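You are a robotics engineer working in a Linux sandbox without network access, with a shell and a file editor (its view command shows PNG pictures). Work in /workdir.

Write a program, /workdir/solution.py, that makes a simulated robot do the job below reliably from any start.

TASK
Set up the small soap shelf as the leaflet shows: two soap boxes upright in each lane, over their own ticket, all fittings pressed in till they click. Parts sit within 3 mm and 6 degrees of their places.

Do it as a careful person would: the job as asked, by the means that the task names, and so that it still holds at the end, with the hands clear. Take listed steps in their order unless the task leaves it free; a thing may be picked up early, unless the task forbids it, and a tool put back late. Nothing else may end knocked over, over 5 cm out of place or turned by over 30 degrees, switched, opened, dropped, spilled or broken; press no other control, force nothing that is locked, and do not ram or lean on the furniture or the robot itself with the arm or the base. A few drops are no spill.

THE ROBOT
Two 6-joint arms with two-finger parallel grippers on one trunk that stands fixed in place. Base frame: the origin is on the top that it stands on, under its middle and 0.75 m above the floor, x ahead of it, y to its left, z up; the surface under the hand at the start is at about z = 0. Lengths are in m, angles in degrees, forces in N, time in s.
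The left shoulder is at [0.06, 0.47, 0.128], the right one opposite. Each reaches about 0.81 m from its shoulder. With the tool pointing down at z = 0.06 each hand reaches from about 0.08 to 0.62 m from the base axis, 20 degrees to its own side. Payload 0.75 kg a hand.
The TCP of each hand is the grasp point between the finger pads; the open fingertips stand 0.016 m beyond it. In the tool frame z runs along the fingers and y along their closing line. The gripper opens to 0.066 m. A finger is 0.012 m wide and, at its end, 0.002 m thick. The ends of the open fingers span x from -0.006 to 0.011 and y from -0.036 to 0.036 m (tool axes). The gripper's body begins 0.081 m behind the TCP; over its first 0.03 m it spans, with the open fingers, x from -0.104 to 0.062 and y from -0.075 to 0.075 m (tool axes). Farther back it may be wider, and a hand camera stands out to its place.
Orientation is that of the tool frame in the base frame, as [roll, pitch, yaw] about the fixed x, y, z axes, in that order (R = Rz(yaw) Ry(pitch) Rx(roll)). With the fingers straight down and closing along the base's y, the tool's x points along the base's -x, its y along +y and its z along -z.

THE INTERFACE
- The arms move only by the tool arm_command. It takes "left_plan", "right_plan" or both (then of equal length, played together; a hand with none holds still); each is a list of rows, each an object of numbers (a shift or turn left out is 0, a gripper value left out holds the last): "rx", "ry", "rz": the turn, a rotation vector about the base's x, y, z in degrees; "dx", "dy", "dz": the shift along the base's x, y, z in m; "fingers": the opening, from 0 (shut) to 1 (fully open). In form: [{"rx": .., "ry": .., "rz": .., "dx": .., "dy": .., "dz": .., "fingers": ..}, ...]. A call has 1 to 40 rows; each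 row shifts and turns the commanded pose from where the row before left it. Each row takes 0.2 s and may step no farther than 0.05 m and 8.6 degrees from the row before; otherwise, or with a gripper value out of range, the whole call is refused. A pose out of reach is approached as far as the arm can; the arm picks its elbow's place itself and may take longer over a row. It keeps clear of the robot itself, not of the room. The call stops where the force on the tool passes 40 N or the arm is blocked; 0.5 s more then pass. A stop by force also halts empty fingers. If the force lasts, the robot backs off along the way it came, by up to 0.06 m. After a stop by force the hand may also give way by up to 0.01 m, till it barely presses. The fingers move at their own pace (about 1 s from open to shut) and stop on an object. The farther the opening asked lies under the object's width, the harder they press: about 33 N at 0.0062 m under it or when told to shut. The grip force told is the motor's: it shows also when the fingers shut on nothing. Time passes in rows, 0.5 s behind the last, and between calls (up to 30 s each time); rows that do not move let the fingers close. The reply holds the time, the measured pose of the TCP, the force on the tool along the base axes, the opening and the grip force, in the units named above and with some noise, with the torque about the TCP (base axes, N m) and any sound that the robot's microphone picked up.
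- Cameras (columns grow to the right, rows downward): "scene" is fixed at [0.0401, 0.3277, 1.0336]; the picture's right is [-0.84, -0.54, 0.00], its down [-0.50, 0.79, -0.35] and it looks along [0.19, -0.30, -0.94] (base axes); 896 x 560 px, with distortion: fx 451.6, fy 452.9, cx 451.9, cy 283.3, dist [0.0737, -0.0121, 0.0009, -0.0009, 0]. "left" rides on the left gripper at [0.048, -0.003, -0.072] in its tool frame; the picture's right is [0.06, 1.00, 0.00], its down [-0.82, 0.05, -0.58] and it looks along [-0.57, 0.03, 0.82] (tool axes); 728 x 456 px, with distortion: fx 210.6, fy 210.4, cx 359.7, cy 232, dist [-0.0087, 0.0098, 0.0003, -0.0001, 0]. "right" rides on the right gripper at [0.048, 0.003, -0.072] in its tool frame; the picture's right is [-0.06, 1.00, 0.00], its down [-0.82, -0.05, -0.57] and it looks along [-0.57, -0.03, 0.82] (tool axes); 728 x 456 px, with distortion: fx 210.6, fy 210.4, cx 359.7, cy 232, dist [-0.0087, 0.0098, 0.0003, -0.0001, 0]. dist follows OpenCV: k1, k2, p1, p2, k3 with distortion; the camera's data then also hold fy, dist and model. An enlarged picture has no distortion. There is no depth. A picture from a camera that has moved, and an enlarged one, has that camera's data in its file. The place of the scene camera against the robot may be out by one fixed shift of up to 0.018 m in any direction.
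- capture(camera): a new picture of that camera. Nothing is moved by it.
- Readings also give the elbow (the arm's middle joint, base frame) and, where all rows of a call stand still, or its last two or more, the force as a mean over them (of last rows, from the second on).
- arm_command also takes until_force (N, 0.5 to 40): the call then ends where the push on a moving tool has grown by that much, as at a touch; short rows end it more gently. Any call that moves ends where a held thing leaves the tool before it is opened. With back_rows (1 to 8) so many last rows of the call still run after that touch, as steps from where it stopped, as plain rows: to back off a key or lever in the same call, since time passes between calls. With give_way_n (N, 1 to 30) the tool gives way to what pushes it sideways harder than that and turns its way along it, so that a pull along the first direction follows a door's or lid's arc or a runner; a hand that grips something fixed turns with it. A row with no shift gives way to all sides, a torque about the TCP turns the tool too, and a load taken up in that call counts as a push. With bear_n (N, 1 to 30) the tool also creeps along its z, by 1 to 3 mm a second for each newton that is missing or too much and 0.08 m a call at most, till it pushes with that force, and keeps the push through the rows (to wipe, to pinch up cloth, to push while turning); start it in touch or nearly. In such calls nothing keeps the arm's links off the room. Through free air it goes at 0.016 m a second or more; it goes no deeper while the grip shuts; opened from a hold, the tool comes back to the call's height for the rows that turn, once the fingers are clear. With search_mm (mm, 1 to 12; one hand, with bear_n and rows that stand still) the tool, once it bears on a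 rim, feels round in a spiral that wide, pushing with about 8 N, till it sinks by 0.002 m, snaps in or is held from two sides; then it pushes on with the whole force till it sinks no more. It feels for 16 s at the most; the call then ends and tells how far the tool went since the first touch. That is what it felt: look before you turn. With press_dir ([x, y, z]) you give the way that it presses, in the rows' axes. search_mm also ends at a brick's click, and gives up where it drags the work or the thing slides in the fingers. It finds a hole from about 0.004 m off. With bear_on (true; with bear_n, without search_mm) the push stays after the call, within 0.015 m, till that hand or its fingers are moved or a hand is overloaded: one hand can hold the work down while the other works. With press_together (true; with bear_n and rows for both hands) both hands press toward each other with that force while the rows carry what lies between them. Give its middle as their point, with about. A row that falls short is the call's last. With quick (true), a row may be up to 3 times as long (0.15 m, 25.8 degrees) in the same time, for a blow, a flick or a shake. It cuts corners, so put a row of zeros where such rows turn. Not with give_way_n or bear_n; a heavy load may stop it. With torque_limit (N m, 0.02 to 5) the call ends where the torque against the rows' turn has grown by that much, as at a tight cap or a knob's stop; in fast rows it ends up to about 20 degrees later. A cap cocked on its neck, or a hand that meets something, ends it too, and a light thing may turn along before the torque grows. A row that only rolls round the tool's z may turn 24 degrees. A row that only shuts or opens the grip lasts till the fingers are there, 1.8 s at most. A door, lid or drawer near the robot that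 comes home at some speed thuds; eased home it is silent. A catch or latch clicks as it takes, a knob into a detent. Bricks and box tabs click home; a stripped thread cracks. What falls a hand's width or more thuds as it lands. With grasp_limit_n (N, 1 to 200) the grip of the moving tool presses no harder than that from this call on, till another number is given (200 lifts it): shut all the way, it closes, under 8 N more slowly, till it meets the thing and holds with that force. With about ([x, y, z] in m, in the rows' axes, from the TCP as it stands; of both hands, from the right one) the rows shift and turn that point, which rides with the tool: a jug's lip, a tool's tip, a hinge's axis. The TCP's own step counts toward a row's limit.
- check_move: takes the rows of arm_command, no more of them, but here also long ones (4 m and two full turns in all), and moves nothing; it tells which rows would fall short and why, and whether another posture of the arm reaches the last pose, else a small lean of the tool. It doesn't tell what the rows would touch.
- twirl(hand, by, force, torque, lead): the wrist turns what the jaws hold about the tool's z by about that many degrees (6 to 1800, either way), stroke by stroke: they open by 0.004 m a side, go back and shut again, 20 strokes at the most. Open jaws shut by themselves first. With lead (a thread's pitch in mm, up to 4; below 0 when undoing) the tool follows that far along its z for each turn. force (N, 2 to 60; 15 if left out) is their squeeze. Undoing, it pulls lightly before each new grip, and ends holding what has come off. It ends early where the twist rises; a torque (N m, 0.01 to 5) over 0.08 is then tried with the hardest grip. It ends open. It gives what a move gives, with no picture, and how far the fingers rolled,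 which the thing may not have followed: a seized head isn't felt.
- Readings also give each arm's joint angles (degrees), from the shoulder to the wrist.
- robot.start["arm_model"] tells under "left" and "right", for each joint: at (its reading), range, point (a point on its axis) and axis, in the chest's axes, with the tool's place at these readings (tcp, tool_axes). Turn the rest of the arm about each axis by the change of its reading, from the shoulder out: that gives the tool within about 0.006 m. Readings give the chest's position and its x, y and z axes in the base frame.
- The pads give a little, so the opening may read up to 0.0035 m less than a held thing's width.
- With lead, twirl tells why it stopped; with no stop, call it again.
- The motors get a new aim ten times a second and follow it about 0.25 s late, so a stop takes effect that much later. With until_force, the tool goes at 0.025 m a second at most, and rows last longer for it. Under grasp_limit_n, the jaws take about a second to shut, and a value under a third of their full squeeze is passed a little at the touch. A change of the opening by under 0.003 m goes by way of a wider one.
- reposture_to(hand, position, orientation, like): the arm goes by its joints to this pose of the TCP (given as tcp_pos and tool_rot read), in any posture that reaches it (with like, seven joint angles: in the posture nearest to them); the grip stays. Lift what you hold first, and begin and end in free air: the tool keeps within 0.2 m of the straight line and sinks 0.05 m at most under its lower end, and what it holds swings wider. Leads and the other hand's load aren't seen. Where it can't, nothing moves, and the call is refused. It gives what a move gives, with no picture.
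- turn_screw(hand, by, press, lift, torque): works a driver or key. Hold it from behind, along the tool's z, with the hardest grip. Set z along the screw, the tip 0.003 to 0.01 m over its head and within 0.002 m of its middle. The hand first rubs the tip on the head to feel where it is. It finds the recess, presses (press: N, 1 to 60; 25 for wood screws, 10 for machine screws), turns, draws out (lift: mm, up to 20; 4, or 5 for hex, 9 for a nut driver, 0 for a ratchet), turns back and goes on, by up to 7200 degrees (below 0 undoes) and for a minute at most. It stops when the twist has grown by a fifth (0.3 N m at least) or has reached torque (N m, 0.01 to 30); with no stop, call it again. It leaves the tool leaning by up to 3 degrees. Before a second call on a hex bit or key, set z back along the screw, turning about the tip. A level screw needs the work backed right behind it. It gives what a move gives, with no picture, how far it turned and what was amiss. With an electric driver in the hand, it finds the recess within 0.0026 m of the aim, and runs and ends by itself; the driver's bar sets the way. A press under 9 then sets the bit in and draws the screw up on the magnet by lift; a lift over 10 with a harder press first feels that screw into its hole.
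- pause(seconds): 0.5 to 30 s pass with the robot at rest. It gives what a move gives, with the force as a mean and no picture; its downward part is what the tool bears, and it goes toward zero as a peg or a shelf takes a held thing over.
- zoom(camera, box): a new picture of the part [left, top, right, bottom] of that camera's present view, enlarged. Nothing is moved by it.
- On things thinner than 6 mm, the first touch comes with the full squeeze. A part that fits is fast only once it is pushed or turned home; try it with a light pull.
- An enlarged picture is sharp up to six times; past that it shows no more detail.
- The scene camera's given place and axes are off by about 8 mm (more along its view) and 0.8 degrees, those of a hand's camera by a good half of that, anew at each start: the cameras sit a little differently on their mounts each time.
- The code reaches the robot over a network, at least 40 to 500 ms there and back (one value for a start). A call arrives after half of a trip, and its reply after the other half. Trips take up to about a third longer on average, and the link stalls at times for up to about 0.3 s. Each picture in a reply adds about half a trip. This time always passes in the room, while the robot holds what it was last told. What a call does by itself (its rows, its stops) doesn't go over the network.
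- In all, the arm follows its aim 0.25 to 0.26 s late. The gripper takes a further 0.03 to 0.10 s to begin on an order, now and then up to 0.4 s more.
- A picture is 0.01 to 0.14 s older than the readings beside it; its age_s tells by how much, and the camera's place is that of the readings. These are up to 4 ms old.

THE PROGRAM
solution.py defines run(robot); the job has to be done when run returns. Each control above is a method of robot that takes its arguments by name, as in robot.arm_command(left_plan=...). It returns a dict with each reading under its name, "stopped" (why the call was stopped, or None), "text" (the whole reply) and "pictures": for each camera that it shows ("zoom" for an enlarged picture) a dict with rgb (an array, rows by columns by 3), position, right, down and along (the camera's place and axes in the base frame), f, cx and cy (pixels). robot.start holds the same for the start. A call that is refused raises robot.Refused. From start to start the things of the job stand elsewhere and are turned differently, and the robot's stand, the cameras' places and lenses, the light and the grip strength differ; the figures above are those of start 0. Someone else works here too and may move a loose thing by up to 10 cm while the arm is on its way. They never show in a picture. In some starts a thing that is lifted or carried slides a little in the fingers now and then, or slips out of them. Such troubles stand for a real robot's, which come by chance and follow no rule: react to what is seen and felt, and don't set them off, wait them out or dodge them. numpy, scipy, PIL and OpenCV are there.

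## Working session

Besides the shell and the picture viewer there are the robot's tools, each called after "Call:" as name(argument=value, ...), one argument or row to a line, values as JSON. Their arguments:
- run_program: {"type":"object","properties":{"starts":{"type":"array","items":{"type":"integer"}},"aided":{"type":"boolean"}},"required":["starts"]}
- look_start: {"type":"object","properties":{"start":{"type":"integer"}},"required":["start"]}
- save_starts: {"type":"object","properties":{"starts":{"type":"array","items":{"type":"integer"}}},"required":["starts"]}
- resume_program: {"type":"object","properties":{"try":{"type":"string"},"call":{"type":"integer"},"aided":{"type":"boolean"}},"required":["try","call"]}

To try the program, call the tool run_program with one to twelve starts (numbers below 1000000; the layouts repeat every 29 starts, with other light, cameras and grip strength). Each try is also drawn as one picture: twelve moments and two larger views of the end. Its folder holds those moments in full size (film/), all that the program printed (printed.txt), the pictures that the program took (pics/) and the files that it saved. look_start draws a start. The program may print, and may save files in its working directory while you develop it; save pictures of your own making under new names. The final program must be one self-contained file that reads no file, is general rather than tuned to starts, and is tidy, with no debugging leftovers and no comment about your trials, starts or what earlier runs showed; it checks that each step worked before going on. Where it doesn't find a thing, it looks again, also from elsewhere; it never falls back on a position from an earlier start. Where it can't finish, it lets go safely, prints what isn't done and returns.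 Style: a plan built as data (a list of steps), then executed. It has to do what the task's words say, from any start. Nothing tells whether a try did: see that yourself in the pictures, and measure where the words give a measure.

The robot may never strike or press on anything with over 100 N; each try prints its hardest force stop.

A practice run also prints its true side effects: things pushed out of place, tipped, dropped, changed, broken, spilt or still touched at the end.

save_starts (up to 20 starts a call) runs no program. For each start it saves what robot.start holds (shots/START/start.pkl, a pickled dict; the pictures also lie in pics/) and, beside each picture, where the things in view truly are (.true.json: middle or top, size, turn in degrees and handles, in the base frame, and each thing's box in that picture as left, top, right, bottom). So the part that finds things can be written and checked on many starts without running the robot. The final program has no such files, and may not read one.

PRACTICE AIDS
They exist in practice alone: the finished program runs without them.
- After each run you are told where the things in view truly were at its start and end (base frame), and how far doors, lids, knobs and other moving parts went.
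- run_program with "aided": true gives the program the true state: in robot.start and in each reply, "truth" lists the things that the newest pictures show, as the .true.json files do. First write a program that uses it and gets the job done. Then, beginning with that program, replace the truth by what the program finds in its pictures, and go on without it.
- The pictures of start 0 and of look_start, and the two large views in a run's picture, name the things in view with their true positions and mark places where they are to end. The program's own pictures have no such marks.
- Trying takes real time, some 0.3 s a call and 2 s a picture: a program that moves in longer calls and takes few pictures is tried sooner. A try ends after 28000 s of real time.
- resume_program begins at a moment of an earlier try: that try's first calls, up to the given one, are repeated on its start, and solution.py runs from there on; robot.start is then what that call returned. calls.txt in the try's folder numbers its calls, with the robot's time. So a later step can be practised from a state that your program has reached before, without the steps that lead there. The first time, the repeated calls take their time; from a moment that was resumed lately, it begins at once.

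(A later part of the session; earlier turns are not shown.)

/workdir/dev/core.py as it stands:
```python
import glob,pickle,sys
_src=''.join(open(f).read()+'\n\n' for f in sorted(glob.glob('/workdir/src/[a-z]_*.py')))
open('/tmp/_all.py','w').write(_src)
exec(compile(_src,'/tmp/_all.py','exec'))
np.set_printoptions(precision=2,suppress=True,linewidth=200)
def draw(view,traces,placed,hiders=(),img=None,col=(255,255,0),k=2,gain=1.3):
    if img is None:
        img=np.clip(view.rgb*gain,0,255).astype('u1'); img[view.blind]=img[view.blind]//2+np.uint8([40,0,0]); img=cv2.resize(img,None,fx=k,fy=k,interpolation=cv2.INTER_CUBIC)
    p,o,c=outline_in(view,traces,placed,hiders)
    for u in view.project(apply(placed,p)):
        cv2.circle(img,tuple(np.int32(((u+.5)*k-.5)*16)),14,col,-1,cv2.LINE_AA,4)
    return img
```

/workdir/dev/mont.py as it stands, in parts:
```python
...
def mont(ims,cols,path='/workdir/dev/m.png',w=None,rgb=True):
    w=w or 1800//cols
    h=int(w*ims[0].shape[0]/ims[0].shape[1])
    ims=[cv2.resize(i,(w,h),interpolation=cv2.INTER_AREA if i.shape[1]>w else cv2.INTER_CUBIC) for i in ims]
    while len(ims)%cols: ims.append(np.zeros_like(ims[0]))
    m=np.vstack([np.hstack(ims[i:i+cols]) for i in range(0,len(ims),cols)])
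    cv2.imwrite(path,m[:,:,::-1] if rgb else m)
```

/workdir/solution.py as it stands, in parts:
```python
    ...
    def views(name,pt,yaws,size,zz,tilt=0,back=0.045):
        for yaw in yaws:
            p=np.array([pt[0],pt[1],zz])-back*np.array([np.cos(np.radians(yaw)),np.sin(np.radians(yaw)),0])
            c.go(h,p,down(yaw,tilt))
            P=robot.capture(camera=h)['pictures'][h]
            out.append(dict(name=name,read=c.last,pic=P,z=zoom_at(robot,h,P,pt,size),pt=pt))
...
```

```bash
cd /workdir; cat solution.py; cat dev/basefit.py dev/shapefit.py dev/armfit.py dev/lagfit2.py dev/mont.py; cat shots/0/pics/000_scene.true.json | head -c 3000
```

```text
import sys; sys.path.insert(0,'/workdir/dev')
from kit2 import *
def zoom_at(robot,cam,P,pt,size):
    q=np.array(pt)-P['position']; z=q@P['along']
    H,W=P['rgb'].shape[:2]
    u=P['cx']+P['f']*(q@P['right'])/z; v=P['cy']+P['f']*(q@P['down'])/z
    w=min(P['f']*size/z,W/2-1); hh=w*H/W
    u=np.clip(u,w,W-w); v=np.clip(v,hh,H-hh)
    return robot.zoom(camera=cam,box=[int(u-w),int(v-hh),int(u+w),int(v+hh)])['pictures']['zoom']
def run(robot):
    c=Cmd(robot); out=[]
    S=robot.start['pictures']['scene']
    def back(u,v,z):
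        r=S['along']+S['right']*(u-S['cx'])/S['f']+S['down']*(v-S['cy'])/S['f']
        return S['position']+r*(z-S['position'][2])/r[2]
    h='right'
    c.go('left',[0.33,0.42,0.27],down(0))
    p=np.array([0.22,-0.12,0.33]); d=p+[0,0,.05]-S['position']; az=np.degrees(np.arctan2(d[1],d[0]))
    for yaw in (az,az-90):
        c.go(h,p,down(yaw))
        out.append(dict(name='grip',read=c.last,z=zoom_at(robot,'scene',S,p+[0,0,.09],0.2)))
        out.append(dict(name='grip',read=c.last,z=zoom_at(robot,'scene',S,p+[0,0,.03],0.09)))
    c.go(h,[0.3,-0.2,0.16],down(0))
    for f in (1,.7,.45,.2,0):
        c.go(h,c.q[h],fingers=f,tail=5)
        out.append(dict(name='finger',read=c.last,z=robot.capture(camera=h)['pictures'][h]))
    c.go(h,c.q[h],fingers=1,tail=4)
    def views(name,pt,yaws,size,zz,tilt=0,back=0.045):
        for yaw in yaws:
            p=np.array([pt[0],pt[1],zz])-back*np.array([np.cos(np.radians(yaw)),np.sin(np.radians(yaw)),0])
            c.go(h,p,down(yaw,tilt))
            P=robot.capture(camera=h)['pictures'][h]
            out.append(dict(name=name,read=c.last,pic=P,z=zoom_at(robot,h,P,pt,size),pt=pt))
    fl=back(552,518,0.008); print('flag',fl)
    views('flag',[fl[0],fl[1],0.045],[0,45,90,135,180,225],0.11,0.16,15,0.06)
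    c.go(h,[0.3,-0.2,0.2],down(90))
    bx=min([t for t in robot.start['truth'] if 'lavender soap' in t['name']],key=lambda t:t['centre'][1]); print(bx)
    views('box',bx['centre'],[bx['yaw']%180+k for k in(-90,0,90)],0.09,0.16)
    c.go(h,[0.3,-0.2,0.2],down(0))
    c.go(h,[0.42,-0.12,0.17],down(0,35))
    P=robot.capture(camera=h)['pictures'][h]
    out.append(dict(name='leaf',read=c.last,pic=P,z=zoom_at(robot,h,P,back(552,315,0.04),0.09)))
    pickle.dump(out,open('views.pkl','wb'))
from core import *
import kin
from mont import mont
BP=dict(floor=13.,cham=2.5,chd=2.5,pitch=84.,dv=14.,dw=15.,dl=117.,sv=44.4,sw=45.,sl=29.,fv=-36.,fw=53.,fl=15.,tv=-64.7,tw=55.,tl=16.2,gu=134.,gv=-65.,gw=21.,pu=152.,pv=82.)
def slots(P):
    S=[(k*P['pitch'],P['dv'],P['dw'],P['dl']) for k in(-1.5,-.5,.5,1.5)]
    for n in 'sft': S+=[(k*P['pitch'],P[n+'v'],P[n+'w'],P[n+'l']) for k in(-1,0,1)]
    return S+[(P['gu'],P['gv'],P['gw'],P['gw'])]
def base_traces(P,keep=None):
    def tr(eye):
        pts,outs=[],[]
        e=eye/MM
        for (u,v,w,l),(u0,v0,w0,l0) in zip(slots(P),slots(BP)):
            c=np.array([u,v]); h=np.array([w,l])/2; side={}
            for ax in(0,1):
                for sg in(-1,1):
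                    cand=[(c[ax]+sg*h[ax],P['floor']),(c[ax]+sg*h[ax],21-P['chd']),(c[ax]+sg*(h[ax]+P['cham']),21)]
                    fl=[e[ax]+(a-e[ax])*(e[2]-P['floor'])/(e[2]-z) for a,z in cand]
                    i=np.argmin(np.array(fl)*sg); side[ax,sg]=(cand[i],fl[i])
            for (ax,sg),((a,z),fl) in side.items():
                n=int((l0,w0)[ax]/3); lo,hi=side[1-ax,-1][1],side[1-ax,1][1]
                t=lo+1.5+(hi-lo-3)*(np.arange(n)+.5)/n
                t=e[1-ax]+(t-e[1-ax])*(e[2]-z)/(e[2]-P['floor'])
                p=np.zeros((n,3)); p[:,ax]=a; p[:,1-ax]=t; p[:,2]=z
                if side[ax,1][1]-side[ax,-1][1]<2 or hi-lo<4: p[:,2]=5000
                o=np.zeros(3); o[ax]=sg; al=np.zeros(3); al[1-ax]=1
                nn=unit(np.cross(al,e-p)); nn*=np.sign(nn@o)[:,None]
                pts.append(p*MM); outs.append(nn)
        return [(np.vstack(pts),np.vstack(outs),'bright')]
    return tr
def darkmask(v):
    g=v.rgb.sum(2); ref=np.median(g[:200])
    d=cv2.morphologyEx((g<ref*0.38).astype('u1'),cv2.MORPH_OPEN,np.ones((7,7)))
    n,l=cv2.connectedComponents(d); m=np.isin(l,[i for i in set(l[-5,:]) if i>0])
    v.blind|=cv2.dilate(m.astype('u1'),np.ones((13,13)))>0
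    v.blind[260:]=True
if __name__=='__main__':
    res={}
    for s in (10,11):
        out,log,b,st=pickle.load(open(f'../runs/007_start{s}/cal.pkl','rb'))
        B=flat(*b['centre'][:2],b['yaw']*DEG); ims=[]; res[s]=[]
        for x in out:
            v=View(x['pic']); darkmask(v); tr=base_traces(BP)
            T=slide_to_edges(v,tr,B,reach=36*MM,turn=8*DEG,step=3*MM)
            f=fit_edges(v,tr,T,spread(0.02,5*DEG),reaches=(8,6,4,3,2,1.2,.8,.8))
            cam=B@inverse(f.pose)@v.pose
            res[s].append((x,f,cam,v.pose,B))
            print(x['h'][0],round(f.support,2),f.count,(cam[:3,3]-v.pose[:3,3])*1000,to_twist(cam@inverse(v.pose))[3:]/DEG)
            ims.append(draw(v,tr,f.pose))
        mont(ims[::5][:9],3,f'm{s}.png')
    pickle.dump([(s,[(x,f.pose,f.support,cam,vp,B) for x,f,cam,vp,B in r]) for s,r in res.items()],open('basefit.pkl','wb'))
from core import *
def shapefit(make,P,free,items,iters=4,reaches=(1.5,1,.8),prior=None,verbose=True):
    """items: [view,pose,hiders,expected]"""
    P=dict(P)
    for it in range(iters):
        tr=make(P); alts=[make({**P,k:P[k]+0.1}) for k in free]
        H=np.eye(len(free))*0.3; g=np.zeros(len(free)); allr=[]
        for item in items:
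            v,T,hid=item[:3]; pr=prior if prior is not None else spread(0.03,6*DEG)
            f=fit_edges(v,tr,T,pr,hid,reaches=reaches); T=item[1]=f.pose
            p,o,c=outline_in(v,tr,T,hid); tc=inverse(v.pose)@T
            if len(p)<20: continue
            px,n,sc=image_normals(v,tc,p,o)
            rr=np.ceil(max(2,reaches[-1]*1.5*MM*np.median(sc)))
            off,cl=find_edges(v,px,n,c,rr)
            w=cl*np.maximum(1-(off/(rr*(1.0 if it<iters/2 else 0.6)))**2,0)**2
            J=pixel_rates(v,tc,p,n); D=[]
            eye=apply(inverse(T),v.pose[:3,3])
            for a in alts:
                t=a(eye); p2=np.vstack([x[0] for x in t]); o2=np.vstack([x[1] for x in t])
                dd,i=cKDTree(np.c_[p2,o2*0.005]).query(np.c_[p,o*0.005])
                d=((v.pixels(apply(tc,p2[i]))-px)*n).sum(1)
                D.append(np.where((dd<0.002)&(np.abs(d)<0.35*MM*sc),d,0)/0.1)
            D=np.array(D).T
            A=(J.T*w)@J+pr; Bm=(J.T*w)@D
            H+=(D.T*w)@D-Bm.T@np.linalg.solve(A,Bm); g+=(D.T*w)@off-Bm.T@np.linalg.solve(A,(J.T*w)@off)
            allr.append((np.sqrt((w*(off/sc/MM)**2).sum()/w.sum()),f.support))
        d=np.clip(np.linalg.solve(H,g),-1,1)
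        for k,x in zip(free,d): P[k]+=x
        if verbose and it==iters-1:
            sd=np.sqrt(np.diag(np.linalg.inv(H)))
            print(np.mean(allr,0),{k:f'{P[k]:.2f}({s:.2f})' for k,s in zip(free,sd)},'last step',np.abs(d).max().round(2))
    return P
from core import *
import kin
D=pickle.load(open('basefit.pkl','rb'))
def fk(h,q): return pose(*kin.fk(h,q))
def grav(h,q):
    # potential gradient for unit-ish masses
    def U(q):
        s=kin.SG[h]; R=kin.rz(s*q[0])@kin.ry(q[1]); e=R@kin.UP; R=R@kin.ry(q[2]-np.pi/2); w=e+R[:,0]*0.3
        T=fk(h,q); g=apply(T,[-0.012,0,-0.11])
        return 0.8*e[2]*0.7+0.8*(e[2]+w[2])/2+1.0*(g[2]-0.128)
    return np.array([(U(q+np.eye(6)[j]*1e-4)-U(q))/1e-4 for j in range(6)])*9.81
for s,r in D:
  for h in('left','right'):
    rr=[x for x in r if x[0]['h']==h and x[2]>0.75]
    Q=np.array([kin.ik(h,*kin.pose(x[0]['read'],h)) for x in rr])
    M0=inverse(fk(h,Q[0]))@rr[0][4]
    M0=from_twist(np.mean([to_twist(inverse(fk(h,q))@x[4]) for q,x in zip(Q,rr)],0))
    G=np.array([grav(h,q) for q in Q])
    def res(p,full=False,mode=0):
        o=[]
        for q,g,x in zip(Q,G,rr):
            qt=q+p[:6]*DEG-(p[6:12]*DEG*g if mode>0 else 0)-(p[12:18]*DEG*np.tanh(g/0.03) if mode>1 else 0)
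            Bc=flat(p[24]*MM,p[25]*MM,p[26]*DEG*0)
            t=to_twist(inverse(Bc@x[3])@fk(h,qt)@M0@from_twist(p[18:24]*[MM,MM,MM,DEG,DEG,DEG]))
            o.append(t/[MM,MM,MM,DEG,DEG,DEG])
        o=np.array(o)
        if full: return o
        return np.r_[(o*[1,1,1,4,4,4]).ravel(),p[:18]/5,p[18:21]/3,p[21:24]/0.4,p[24:]/1]
    for mode in(0,1,2):
        p=least_squares(res,np.zeros(27),kwargs=dict(mode=mode)).x
        o=res(p,True,mode)
        print(s,h,mode,'rms',o.std(0),'off',p[:6],'flex',p[6:12],'bl',p[12:18],'mount',p[18:24])
    if s==10:
        Mt=M0@from_twist(p[18:24]*[MM,MM,MM,DEG,DEG,DEG])
        for q,g,x in zip(Q,G,rr):
            T=x[3]@inverse(Mt); print((q/DEG).round(0),g.round(2),(kin.ik(h,T[:3,3],T[:3,:3])-q)/DEG)
exec(open('lagfit.py').read().split('for (s,h)')[0])
from armgrav import grav
for (s,h),off0 in OFF.items():
    out,log,b,st=pickle.load(open(f'../runs/007_start{s}/cal.pkl','rb'))
    log=[l for l in log if l[0]==h]
    q0=kin.ik(h,*kin.pose(st,h)); T0=fk(h,q0)
    QM=np.array([kin.ik(h,*kin.pose(l[3],h)) for l in log]); MV=np.array([l[2]-l[1] for l in log])/DEG; TS=[fk(h,l[2]) for l in log]
    G=np.array([grav(h,q) for q in QM])
    big=np.abs(MV)>2.8
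    for hyp in(0,1):
        off=np.array(off0)*DEG*hyp; Tt0=fk(h,q0+off)
        def lag(p):
            S=Tt0@from_twist(p[:6]*[MM,MM,MM,DEG,DEG,DEG])
            QC=np.array([ik(h,pose(S[:3,3]+T[:3,3]-T0[:3,3],T[:3,:3]@T0[:3,:3].T@S[:3,:3])) for T in TS])
            return (QM+off-QC)/DEG
        def res(p,full=False):
            r=lag(p)-p[6:12]+p[12:18]*np.sign(MV)-p[18:24]*G
            return r if full else np.r_[r[big],p*0.02]
        p=least_squares(res,np.zeros(24)).x; r=res(p,True)
        print(s,h,hyp,'rms',np.array([r[big[:,j],j].std() for j in range(6)]),'init',p[:6],'\n    bias',p[6:12],'fr',p[12:18],'g',p[18:])
        if hyp==0: print('    cmd0',(T0@from_twist(p[:6]*[MM,MM,MM,DEG,DEG,DEG]))[:3].ravel())
import cv2,numpy as np
def mont(ims,cols,path='/workdir/dev/m.png',w=None,rgb=True):
    w=w or 1800//cols
    h=int(w*ims[0].shape[0]/ims[0].shape[1])
    ims=[cv2.resize(i,(w,h),interpolation=cv2.INTER_AREA if i.shape[1]>w else cv2.INTER_CUBIC) for i in ims]
    while len(ims)%cols: ims.append(np.zeros_like(ims[0]))
    m=np.vstack([np.hstack(ims[i:i+cols]) for i in range(0,len(ims),cols)])
    cv2.imwrite(path,m[:,:,::-1] if rgb else m)
{"time_s": 0.0, "things": [{"name": "slotted shelf base", "centre": [0.33, -0.019, 0.011], "size": [0.312, 0.172, 0.021], "yaw": -90.0, "tilt": 0, "foot_top_z": [0.0, 0.021], "box": [388, 194, 494, 328]}, {"name": "lavender soap box", "centre": [0.294, -0.375, 0.026], "size": [0.076, 0.03, 0.052], "yaw": 21.0, "tilt": 0, "foot_top_z": [0.0, 0.052], "box": [501, 143, 533, 169]}, {"name": "lavender soap box", "centre": [0.274, -0.288, 0.026], "size": [0.076, 0.03, 0.052], "yaw": -55.0, "tilt": 0, "foot_top_z": [0.0, 0.052], "box": [499, 165, 515, 202]}, {"name": "olive soap box", "centre": [0.404, -0.235, 0.026], "size":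 [0.076, 0.03, 0.052], "yaw": 16.0, "tilt": 0, "foot_top_z": [0.0, 0.052], "box": [438, 163, 468, 190]}, {"name": "olive soap box", "centre": [0.181, -0.235, 0.026], "size": [0.076, 0.03, 0.052], "yaw": 59.0, "tilt": 0, "foot_top_z": [0.0, 0.052], "box": [512, 201, 547, 232]}, {"name": "orange soap box", "centre": [0.403, -0.379, 0.026], "size": [0.076, 0.03, 0.052], "yaw": -178.0, "tilt": 0, "foot_top_z": [0.0, 0.052], "box": [467, 127, 498, 153]}, {"name": "orange soap box", "centre": [0.125, -0.002, 0.026], "size": [0.076, 0.03, 0.052], "yaw": 143.0, "tilt": 0, "foot_top_z": [0.0, 0.052], "box": [488, 283, 515, 324]}, {"name": "lane divider", "centre": [0.143, 0.122, 0.023], "size": [0.014, 0.116, 0.046], "yaw": 163.0, "tilt": 0, "foot_top_z": [0.0, 0.046], "box": [445, 326, 487, 365]}, {"name": "lane divider", "centre": [0.296, 0.225, 0.023], "size": [0.014, 0.116, 0.046], "yaw": -61.0, "tilt": 0, "foot_top_z": [0.0, 0.046], "box": [358, 343, 412, 353]}, {"name": "lane divider", "centre": [0.324, 0.343, 0.023], "size": [0.014, 0.116, 0.046], "yaw": 91.0, "tilt": 0, "foot_top_z": [0.0, 0.046], "box": [318, 370, 367, 399]}, {"name": "lane divider", "centre": [0.429, 0.247, 0.023], "size": [0.014, 0.116, 0.046], "yaw": 39.0, "tilt": 0, "foot_top_z": [0.0, 0.046], "box": [328, 298, 337, 352]}, {"name": "front fence", "centre": [0.579, 0.316, 0.014], "size": [0.068, 0.014, 0.027], "yaw": 127.0, "tilt": 0, "foot_top_z": [0.0, 0.027], "box": [258, 301, 268, 332]}, {"name": "back stop", "centre": [0.106, 0.297, 0.028], "size": [0.044, 0.028, 0.056], "yaw": 116.0, "tilt": 0, "foot_top_z": [0.0, 0.056], "box": [429, 409, 446, 435]}, {"name": "lavender price ticket", "centre": [0.46, 0.13, 0.016], "size": [0.054, 0.016, 0.031], "yaw": -96.0, "tilt": 0, "foot_top_z": [0.0, 0.031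], "box": [341, 270, 356, 290]}, {"name": "front fence", "centre": [0.203, 0.302, 0.014], "size": [0.068, 0.014, 0.027], "yaw": 61.0, "tilt": 0, "foot_top_z": [0.0, 0.027]}, {"name": "back stop", "centre": [0.157, 0.341, 0.014], "size": [0.044, 0.028, 0.056], "yaw": 28.0, "tilt": 90, "foot_top_z": [0.0, 0.028], "box": [411, 415, 419, 443]}]}
```

View /workdir/start0/pics/000_scene.png

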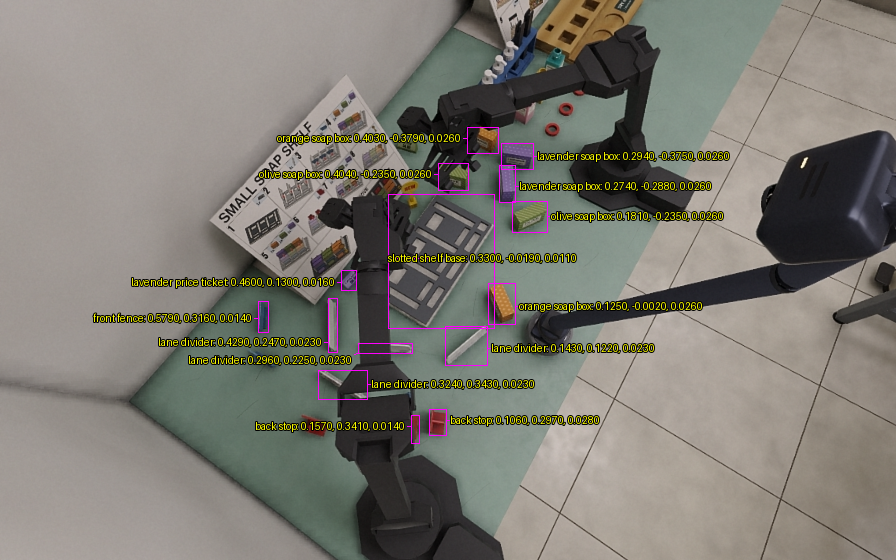

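```bash
cd /workdir/dev; cat > t1.py <<'E'
from core import *
from mont import mont
V=pickle.load(open('../runs/008_start15/views.pkl','rb'))
x=V[-1]
mont([x['z']['rgb'],x['pic']['rgb']],1,w=1456)
E
python t1.py
```

```text
(no output)
```

View /workdir/dev/m.png

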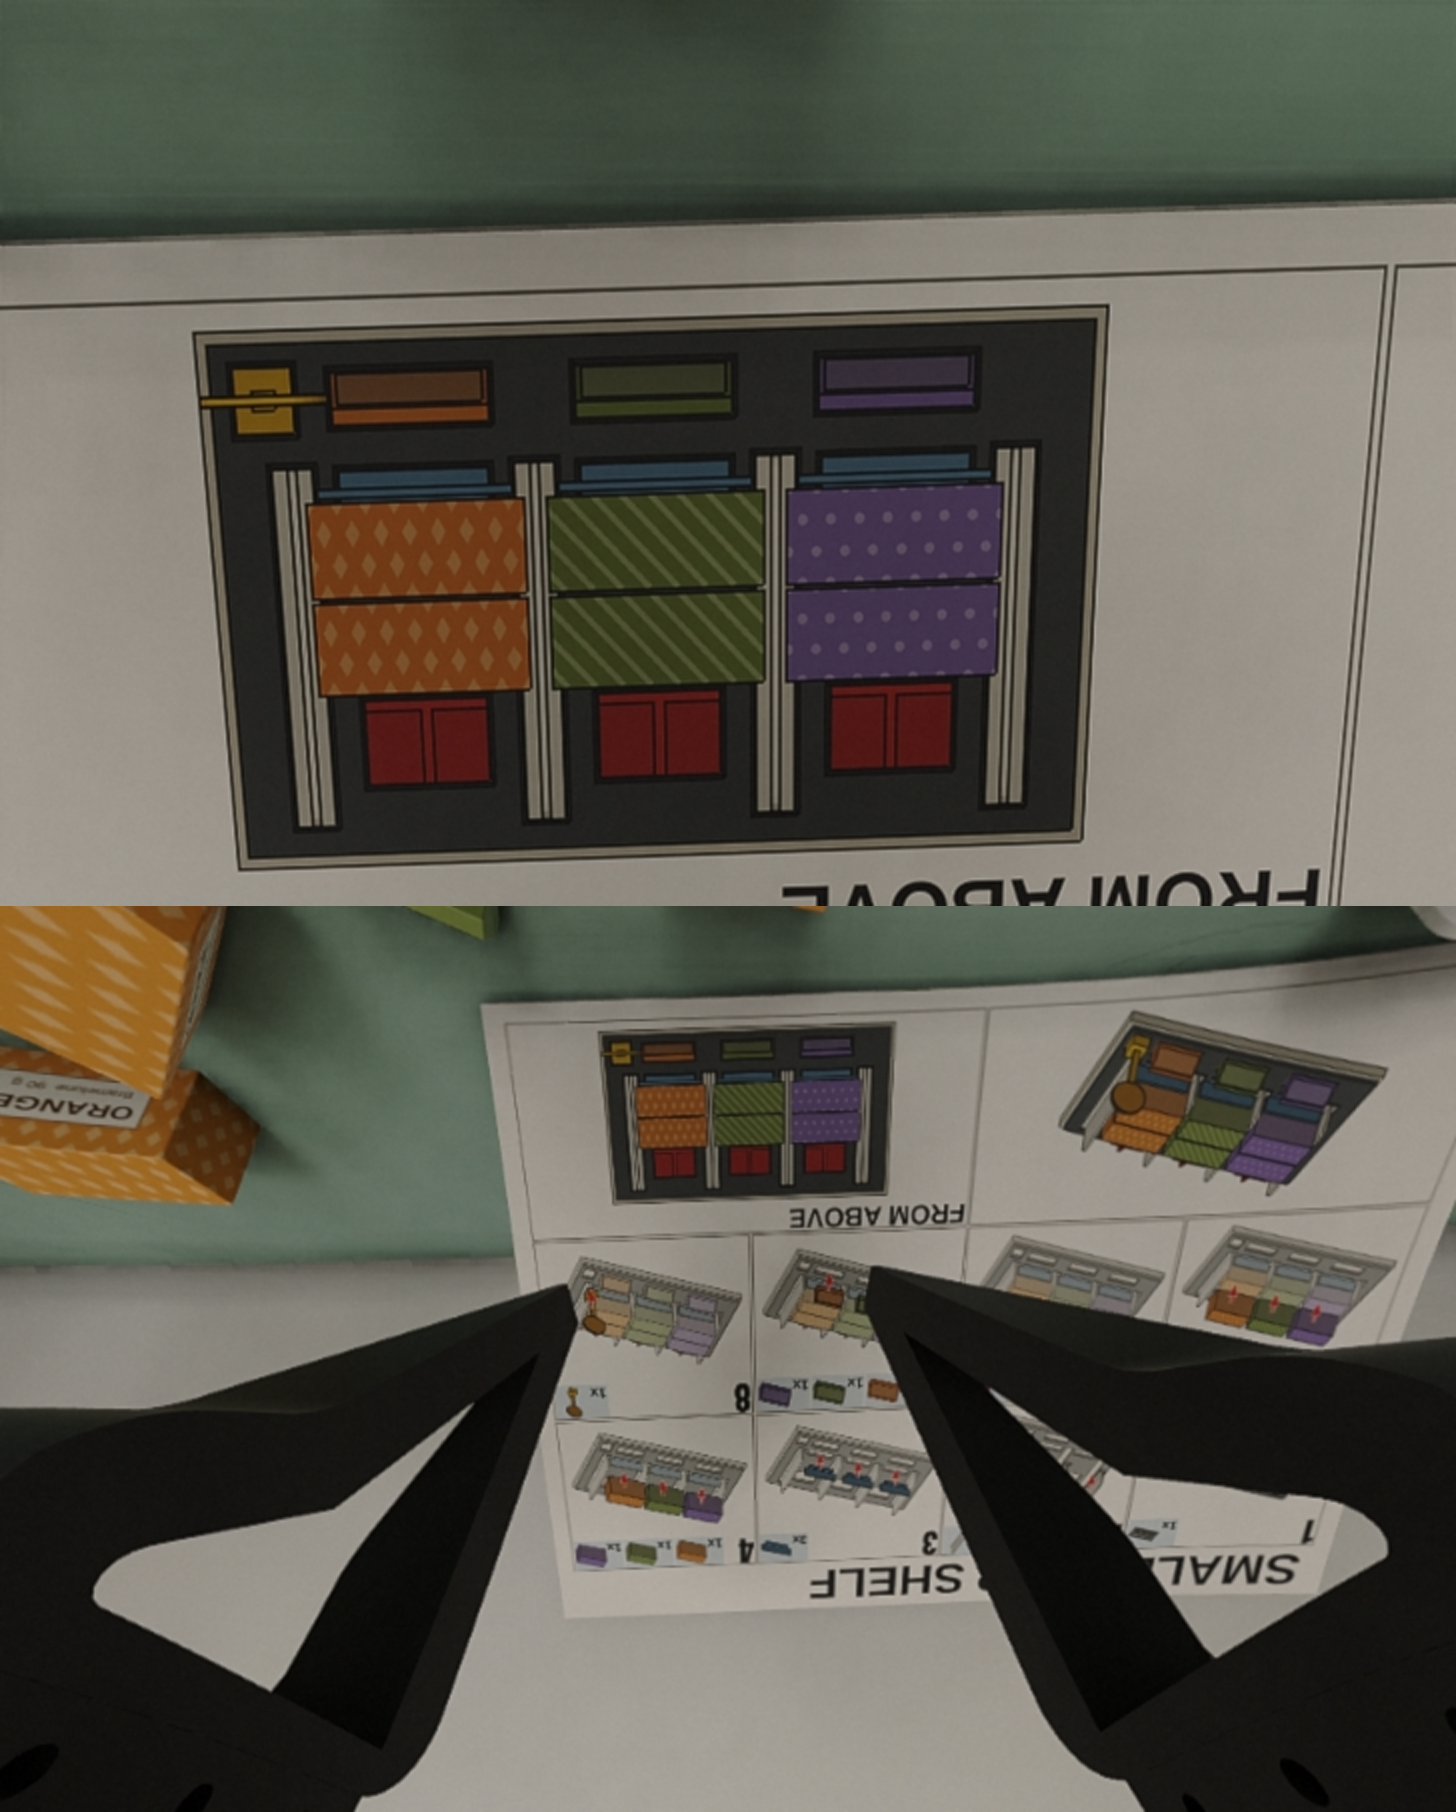

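```bash
cd /workdir/dev; cat > t1.py <<'E'
from core import *
from mont import mont
V=pickle.load(open('../runs/008_start15/views.pkl','rb'))
x=V[-1]; im=x['z']['rgb']
src=np.float32([(192.5,332),(1109,305),(1082,840),(239,870)])/2-0.25
k=5
def P(u,v): return ((u+170)*k,(100-v)*k)
dst=np.float32([P(156,-86),P(-156,-86),P(-156,86),P(156,86)])
H=cv2.getPerspectiveTransform(src,dst)
o=cv2.warpPerspective(im,H,(340*k,200*k),flags=cv2.INTER_CUBIC)
o=np.clip(o*1.8,0,255).astype('u1')
for v in range(-90,91,10):
    cv2.line(o,(0,P(0,v)[1]),(30,P(0,v)[1]),(255,255,0),1); cv2.putText(o,str(v),(32,P(0,v)[1]+4),0,.4,(0,0,255))
cv2.imwrite('m.png',o[:,:,::-1])
g=o.astype(float).sum(2)
for u in (84+10,-84+10,10,42+4,126,134+6):
    col=g[:,P(u,0)[0]-3:P(u,0)[0]+4].mean(1); 
    from scipy.signal import find_peaks
    pk,_=find_peaks(-col,prominence=25)
    print(u,[round(100-p/k,1) for p in pk])
for v in (-18,14,44,-41,-36,-64,-72,60):
    col=g[P(0,v)[1]-1:P(0,v)[1]+2].mean(0)
    pk,_=find_peaks(-col,prominence=40)
    print('v',v,[round(p/k-170,1) for p in pk])
E
python t1.py
```

```text
94 [np.float64(85.8), np.float64(84.0), np.float64(81.6), np.float64(60.0), np.float64(58.8), np.float64(33.8), np.float64(28.8), np.float64(26.4), np.float64(15.4), np.float64(0.8), np.float64(-2.4), np.float64(-5.4), np.float64(-21.4), np.float64(-25.8), np.float64(-33.0), np.float64(-34.6), np.float64(-37.4), np.float64(-43.4), np.float64(-56.6), np.float64(-60.2), np.float64(-62.4), np.float64(-72.6), np.float64(-81.8), np.float64(-83.8), np.float64(-85.8), np.float64(-91.8), np.float64(-94.8)]
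-74 [np.float64(86.2), np.float64(84.2), np.float64(82.0), np.float64(59.0), np.float64(34.0), np.float64(28.8), np.float64(-1.6), np.float64(-2.8), np.float64(-11.4), np.float64(-22.4), np.float64(-33.0), np.float64(-34.6), np.float64(-37.4), np.float64(-39.6), np.float64(-43.2), np.float64(-56.8), np.float64(-63.0), np.float64(-73.0), np.float64(-81.6), np.float64(-84.0), np.float64(-85.8), np.float64(-95.0)]
10 [np.float64(86.0), np.float64(84.2), np.float64(81.8), np.float64(58.8), np.float64(34.0), np.float64(28.8), np.float64(26.6), np.float64(13.6), np.float64(8.0), np.float64(-1.4), np.float64(-2.8), np.float64(-7.6), np.float64(-14.6), np.float64(-27.8), np.float64(-33.0), np.float64(-34.6), np.float64(-37.4), np.float64(-43.2), np.float64(-56.8), np.float64(-62.8), np.float64(-72.8), np.float64(-81.8), np.float64(-85.8), np.float64(-91.2), np.float64(-91.6), np.float64(-94.8)]
46 [np.float64(85.8), np.float64(84.2), np.float64(81.6), np.float64(72.8), np.float64(58.8), np.float64(27.2), np.float64(13.2), np.float64(-1.0), np.float64(-4.6), np.float64(-18.8), np.float64(-32.6), np.float64(-44.6), np.float64(-81.8), np.float64(-84.0), np.float64(-85.8), np.float64(-92.0), np.float64(-94.8)]
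126 [np.float64(85.8), np.float64(83.8), np.float64(81.6), np.float64(72.8), np.float64(56.6), np.float64(48.8), np.float64(40.2), np.float64(11.8), np.float64(-8.0), np.float64(-44.4), np.float64(-54.6), np.float64(-61.0), np.float64(-63.6), np.float64(-66.6), np.float64(-70.2), np.float64(-75.2), np.float64(-81.6), np.float64(-84.0), np.float64(-85.8), np.float64(-91.2), np.float64(-94.8)]
140 [np.float64(85.8), np.float64(84.0), np.float64(81.6), np.float64(-54.8), np.float64(-58.6), np.float64(-63.6), np.float64(-66.6), np.float64(-75.4), np.float64(-81.8), np.float64(-83.8), np.float64(-85.8), np.float64(-91.0), np.float64(-94.8)]
v -18 [np.float64(-155.6), np.float64(-151.4), np.float64(-133.2), np.float64(-129.4), np.float64(-127.2), np.float64(-124.2), np.float64(-121.4), np.float64(-45.8), np.float64(-43.2), np.float64(-40.0), np.float64(-37.6), np.float64(-25.8), np.float64(-20.0), np.float64(-5.6), np.float64(4.8), np.float64(14.6), np.float64(24.6), np.float64(30.0), np.float64(38.4), np.float64(40.8), np.float64(44.0), np.float64(46.4), np.float64(52.0), np.float64(52.6), np.float64(122.0), np.float64(124.6), np.float64(127.8), np.float64(130.2), np.float64(133.6), np.float64(151.6), np.float64(155.8)]
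v 14 [np.float64(-155.6), np.float64(-153.8), np.float64(-151.4), np.float64(-133.8), np.float64(-130.2), np.float64(-127.4), np.float64(-124.2), np.float64(-121.4), np.float64(-45.8), np.float64(-43.4), np.float64(-40.0), np.float64(-37.6), np.float64(-26.0), np.float64(-15.6), np.float64(-5.8), np.float64(-0.4), np.float64(14.2), np.float64(24.0), np.float64(31.0), np.float64(38.4), np.float64(40.8), np.float64(43.8), np.float64(46.4), np.float64(50.6), np.float64(60.6), np.float64(70.6), np.float64(73.2), np.float64(90.4), np.float64(93.0), np.float64(110.2), np.float64(117.0), np.float64(122.0), np.float64(124.6), np.float64(127.8), np.float64(130.0), np.float64(133.6), np.float64(151.6), np.float64(155.8)]
v 44 [np.float64(-155.6), np.float64(-154.0), np.float64(-151.6), np.float64(-133.6), np.float64(-127.6), np.float64(-124.4), np.float64(-121.2), np.float64(-118.6), np.float64(-106.6), np.float64(-85.6), np.float64(-81.6), np.float64(-59.8), np.float64(-49.0), np.float64(-46.2), np.float64(-43.4), np.float64(-40.0), np.float64(-34.0), np.float64(-22.0), np.float64(-1.8), np.float64(2.4), np.float64(22.6), np.float64(34.6), np.float64(38.2), np.float64(40.8), np.float64(44.0), np.float64(46.8), np.float64(50.0), np.float64(62.0), np.float64(82.0), np.float64(86.2), np.float64(106.6), np.float64(118.8), np.float64(121.6), np.float64(124.6), np.float64(127.8), np.float64(130.4), np.float64(133.8), np.float64(151.6), np.float64(155.8)]
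v -41 [np.float64(-160.4), np.float64(-159.2), np.float64(-155.6), np.float64(-151.4), np.float64(-133.4), np.float64(-129.8), np.float64(-127.4), np.float64(-124.2), np.float64(-121.8), np.float64(-118.2), np.float64(-110.0), np.float64(-57.4), np.float64(-49.2), np.float64(-46.0), np.float64(-43.2), np.float64(-40.0), np.float64(-36.8), np.float64(-34.2), np.float64(-26.2), np.float64(26.6), np.float64(35.0), np.float64(38.4), np.float64(40.8), np.float64(43.8), np.float64(46.8), np.float64(50.0), np.float64(58.0), np.float64(110.4), np.float64(118.8), np.float64(122.2), np.float64(124.6), np.float64(127.8), np.float64(130.6), np.float64(133.8), np.float64(151.4), np.float64(155.8)]
v -36 [np.float64(-155.6), np.float64(-151.4), np.float64(-133.6), np.float64(-130.4), np.float64(-127.4), np.float64(-124.2), np.float64(-122.0), np.float64(-118.2), np.float64(-49.2), np.float64(-45.8), np.float64(-43.2), np.float64(-40.0), np.float64(-37.6), np.float64(-34.2), np.float64(-12.2), np.float64(34.8), np.float64(40.8), np.float64(43.8), np.float64(46.0), np.float64(49.8), np.float64(56.2), np.float64(118.6), np.float64(121.8), np.float64(124.6), np.float64(127.8), np.float64(130.0), np.float64(133.6), np.float64(151.6), np.float64(154.0), np.float64(155.8)]
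v -64 [np.float64(-155.6), np.float64(-153.6), np.float64(-151.4), np.float64(-110.8), np.float64(-108.6), np.float64(-58.6), np.float64(-56.4), np.float64(-27.0), np.float64(-24.4), np.float64(25.4), np.float64(27.6), np.float64(56.8), np.float64(59.2), np.float64(109.0), np.float64(111.4), np.float64(155.4)]
v -72 [np.float64(-155.4), np.float64(-151.4), np.float64(-111.0), np.float64(-108.4), np.float64(-58.6), np.float64(-56.2), np.float64(-27.0), np.float64(-24.4), np.float64(25.2), np.float64(28.4), np.float64(57.0), np.float64(59.4), np.float64(109.0), np.float64(111.4), np.float64(123.8), np.float64(144.6), np.float64(151.6), np.float64(155.8)]
v 60 [np.float64(-163.2), np.float64(-162.4), np.float64(-161.8), np.float64(-160.6), np.float64(-155.6), np.float64(-151.6), np.float64(-133.6), np.float64(-130.2), np.float64(-127.6), np.float64(-124.4), np.float64(-121.6), np.float64(-118.4), np.float64(-60.2), np.float64(-49.0), np.float64(-46.2), np.float64(-43.2), np.float64(-40.0), np.float64(-37.6), np.float64(-34.0), np.float64(-22.4), np.float64(35.0), np.float64(37.8), np.float64(40.8), np.float64(44.0), np.float64(50.0), np.float64(71.4), np.float64(118.8), np.float64(122.4), np.float64(124.8), np.float64(127.8), np.float64(130.4), np.float64(133.8), np.float64(151.6), np.float64(156.0)]
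```

View /workdir/dev/m.png

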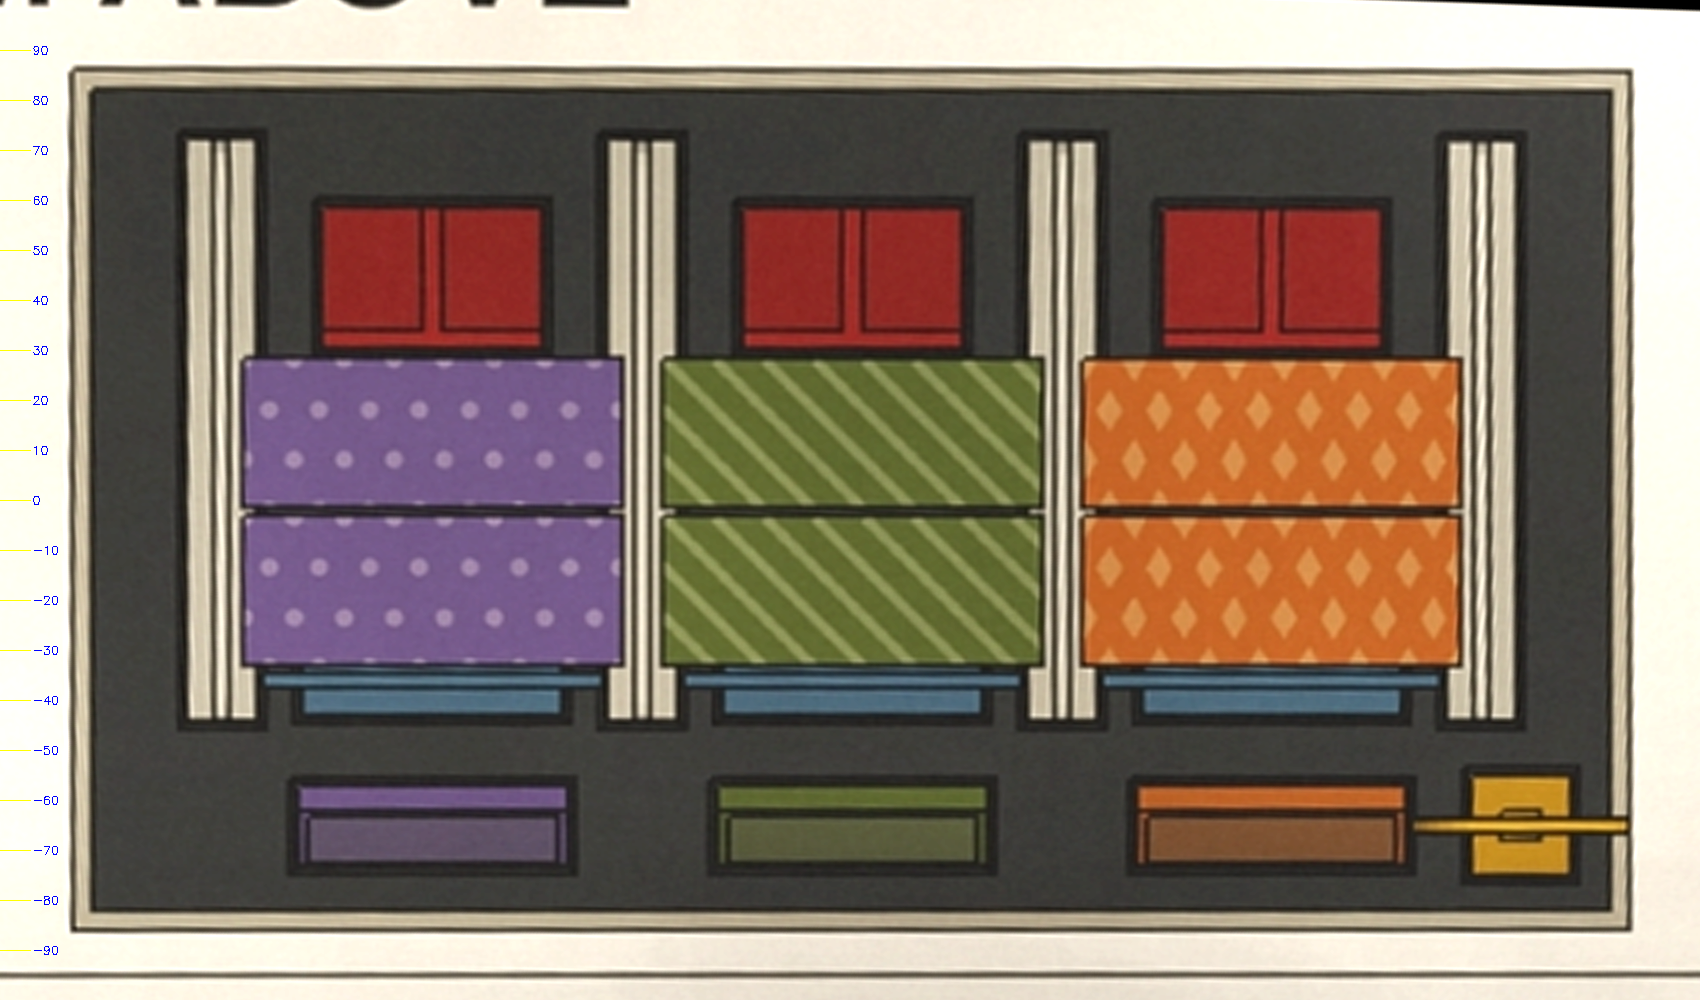

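```bash
cd /workdir/dev; cat > t1.py <<'E'
from core import *
from mont import mont
V=pickle.load(open('../runs/006_start7/views.pkl','rb'))
W=pickle.load(open('../runs/008_start15/views.pkl','rb'))
ims=[V[i]['z']['pictures']['zoom']['rgb'] for i in (0,1,2,3,4,6,8,10,11,13,16,18,20,22)]+[W[i]['z']['rgb'] for i in (9,10,11,12,13,15)]
mont([np.clip(i*1.3,0,255).astype('u1') for i in ims],4,w=480)
E
python t1.py
```

```text
(no output)
```

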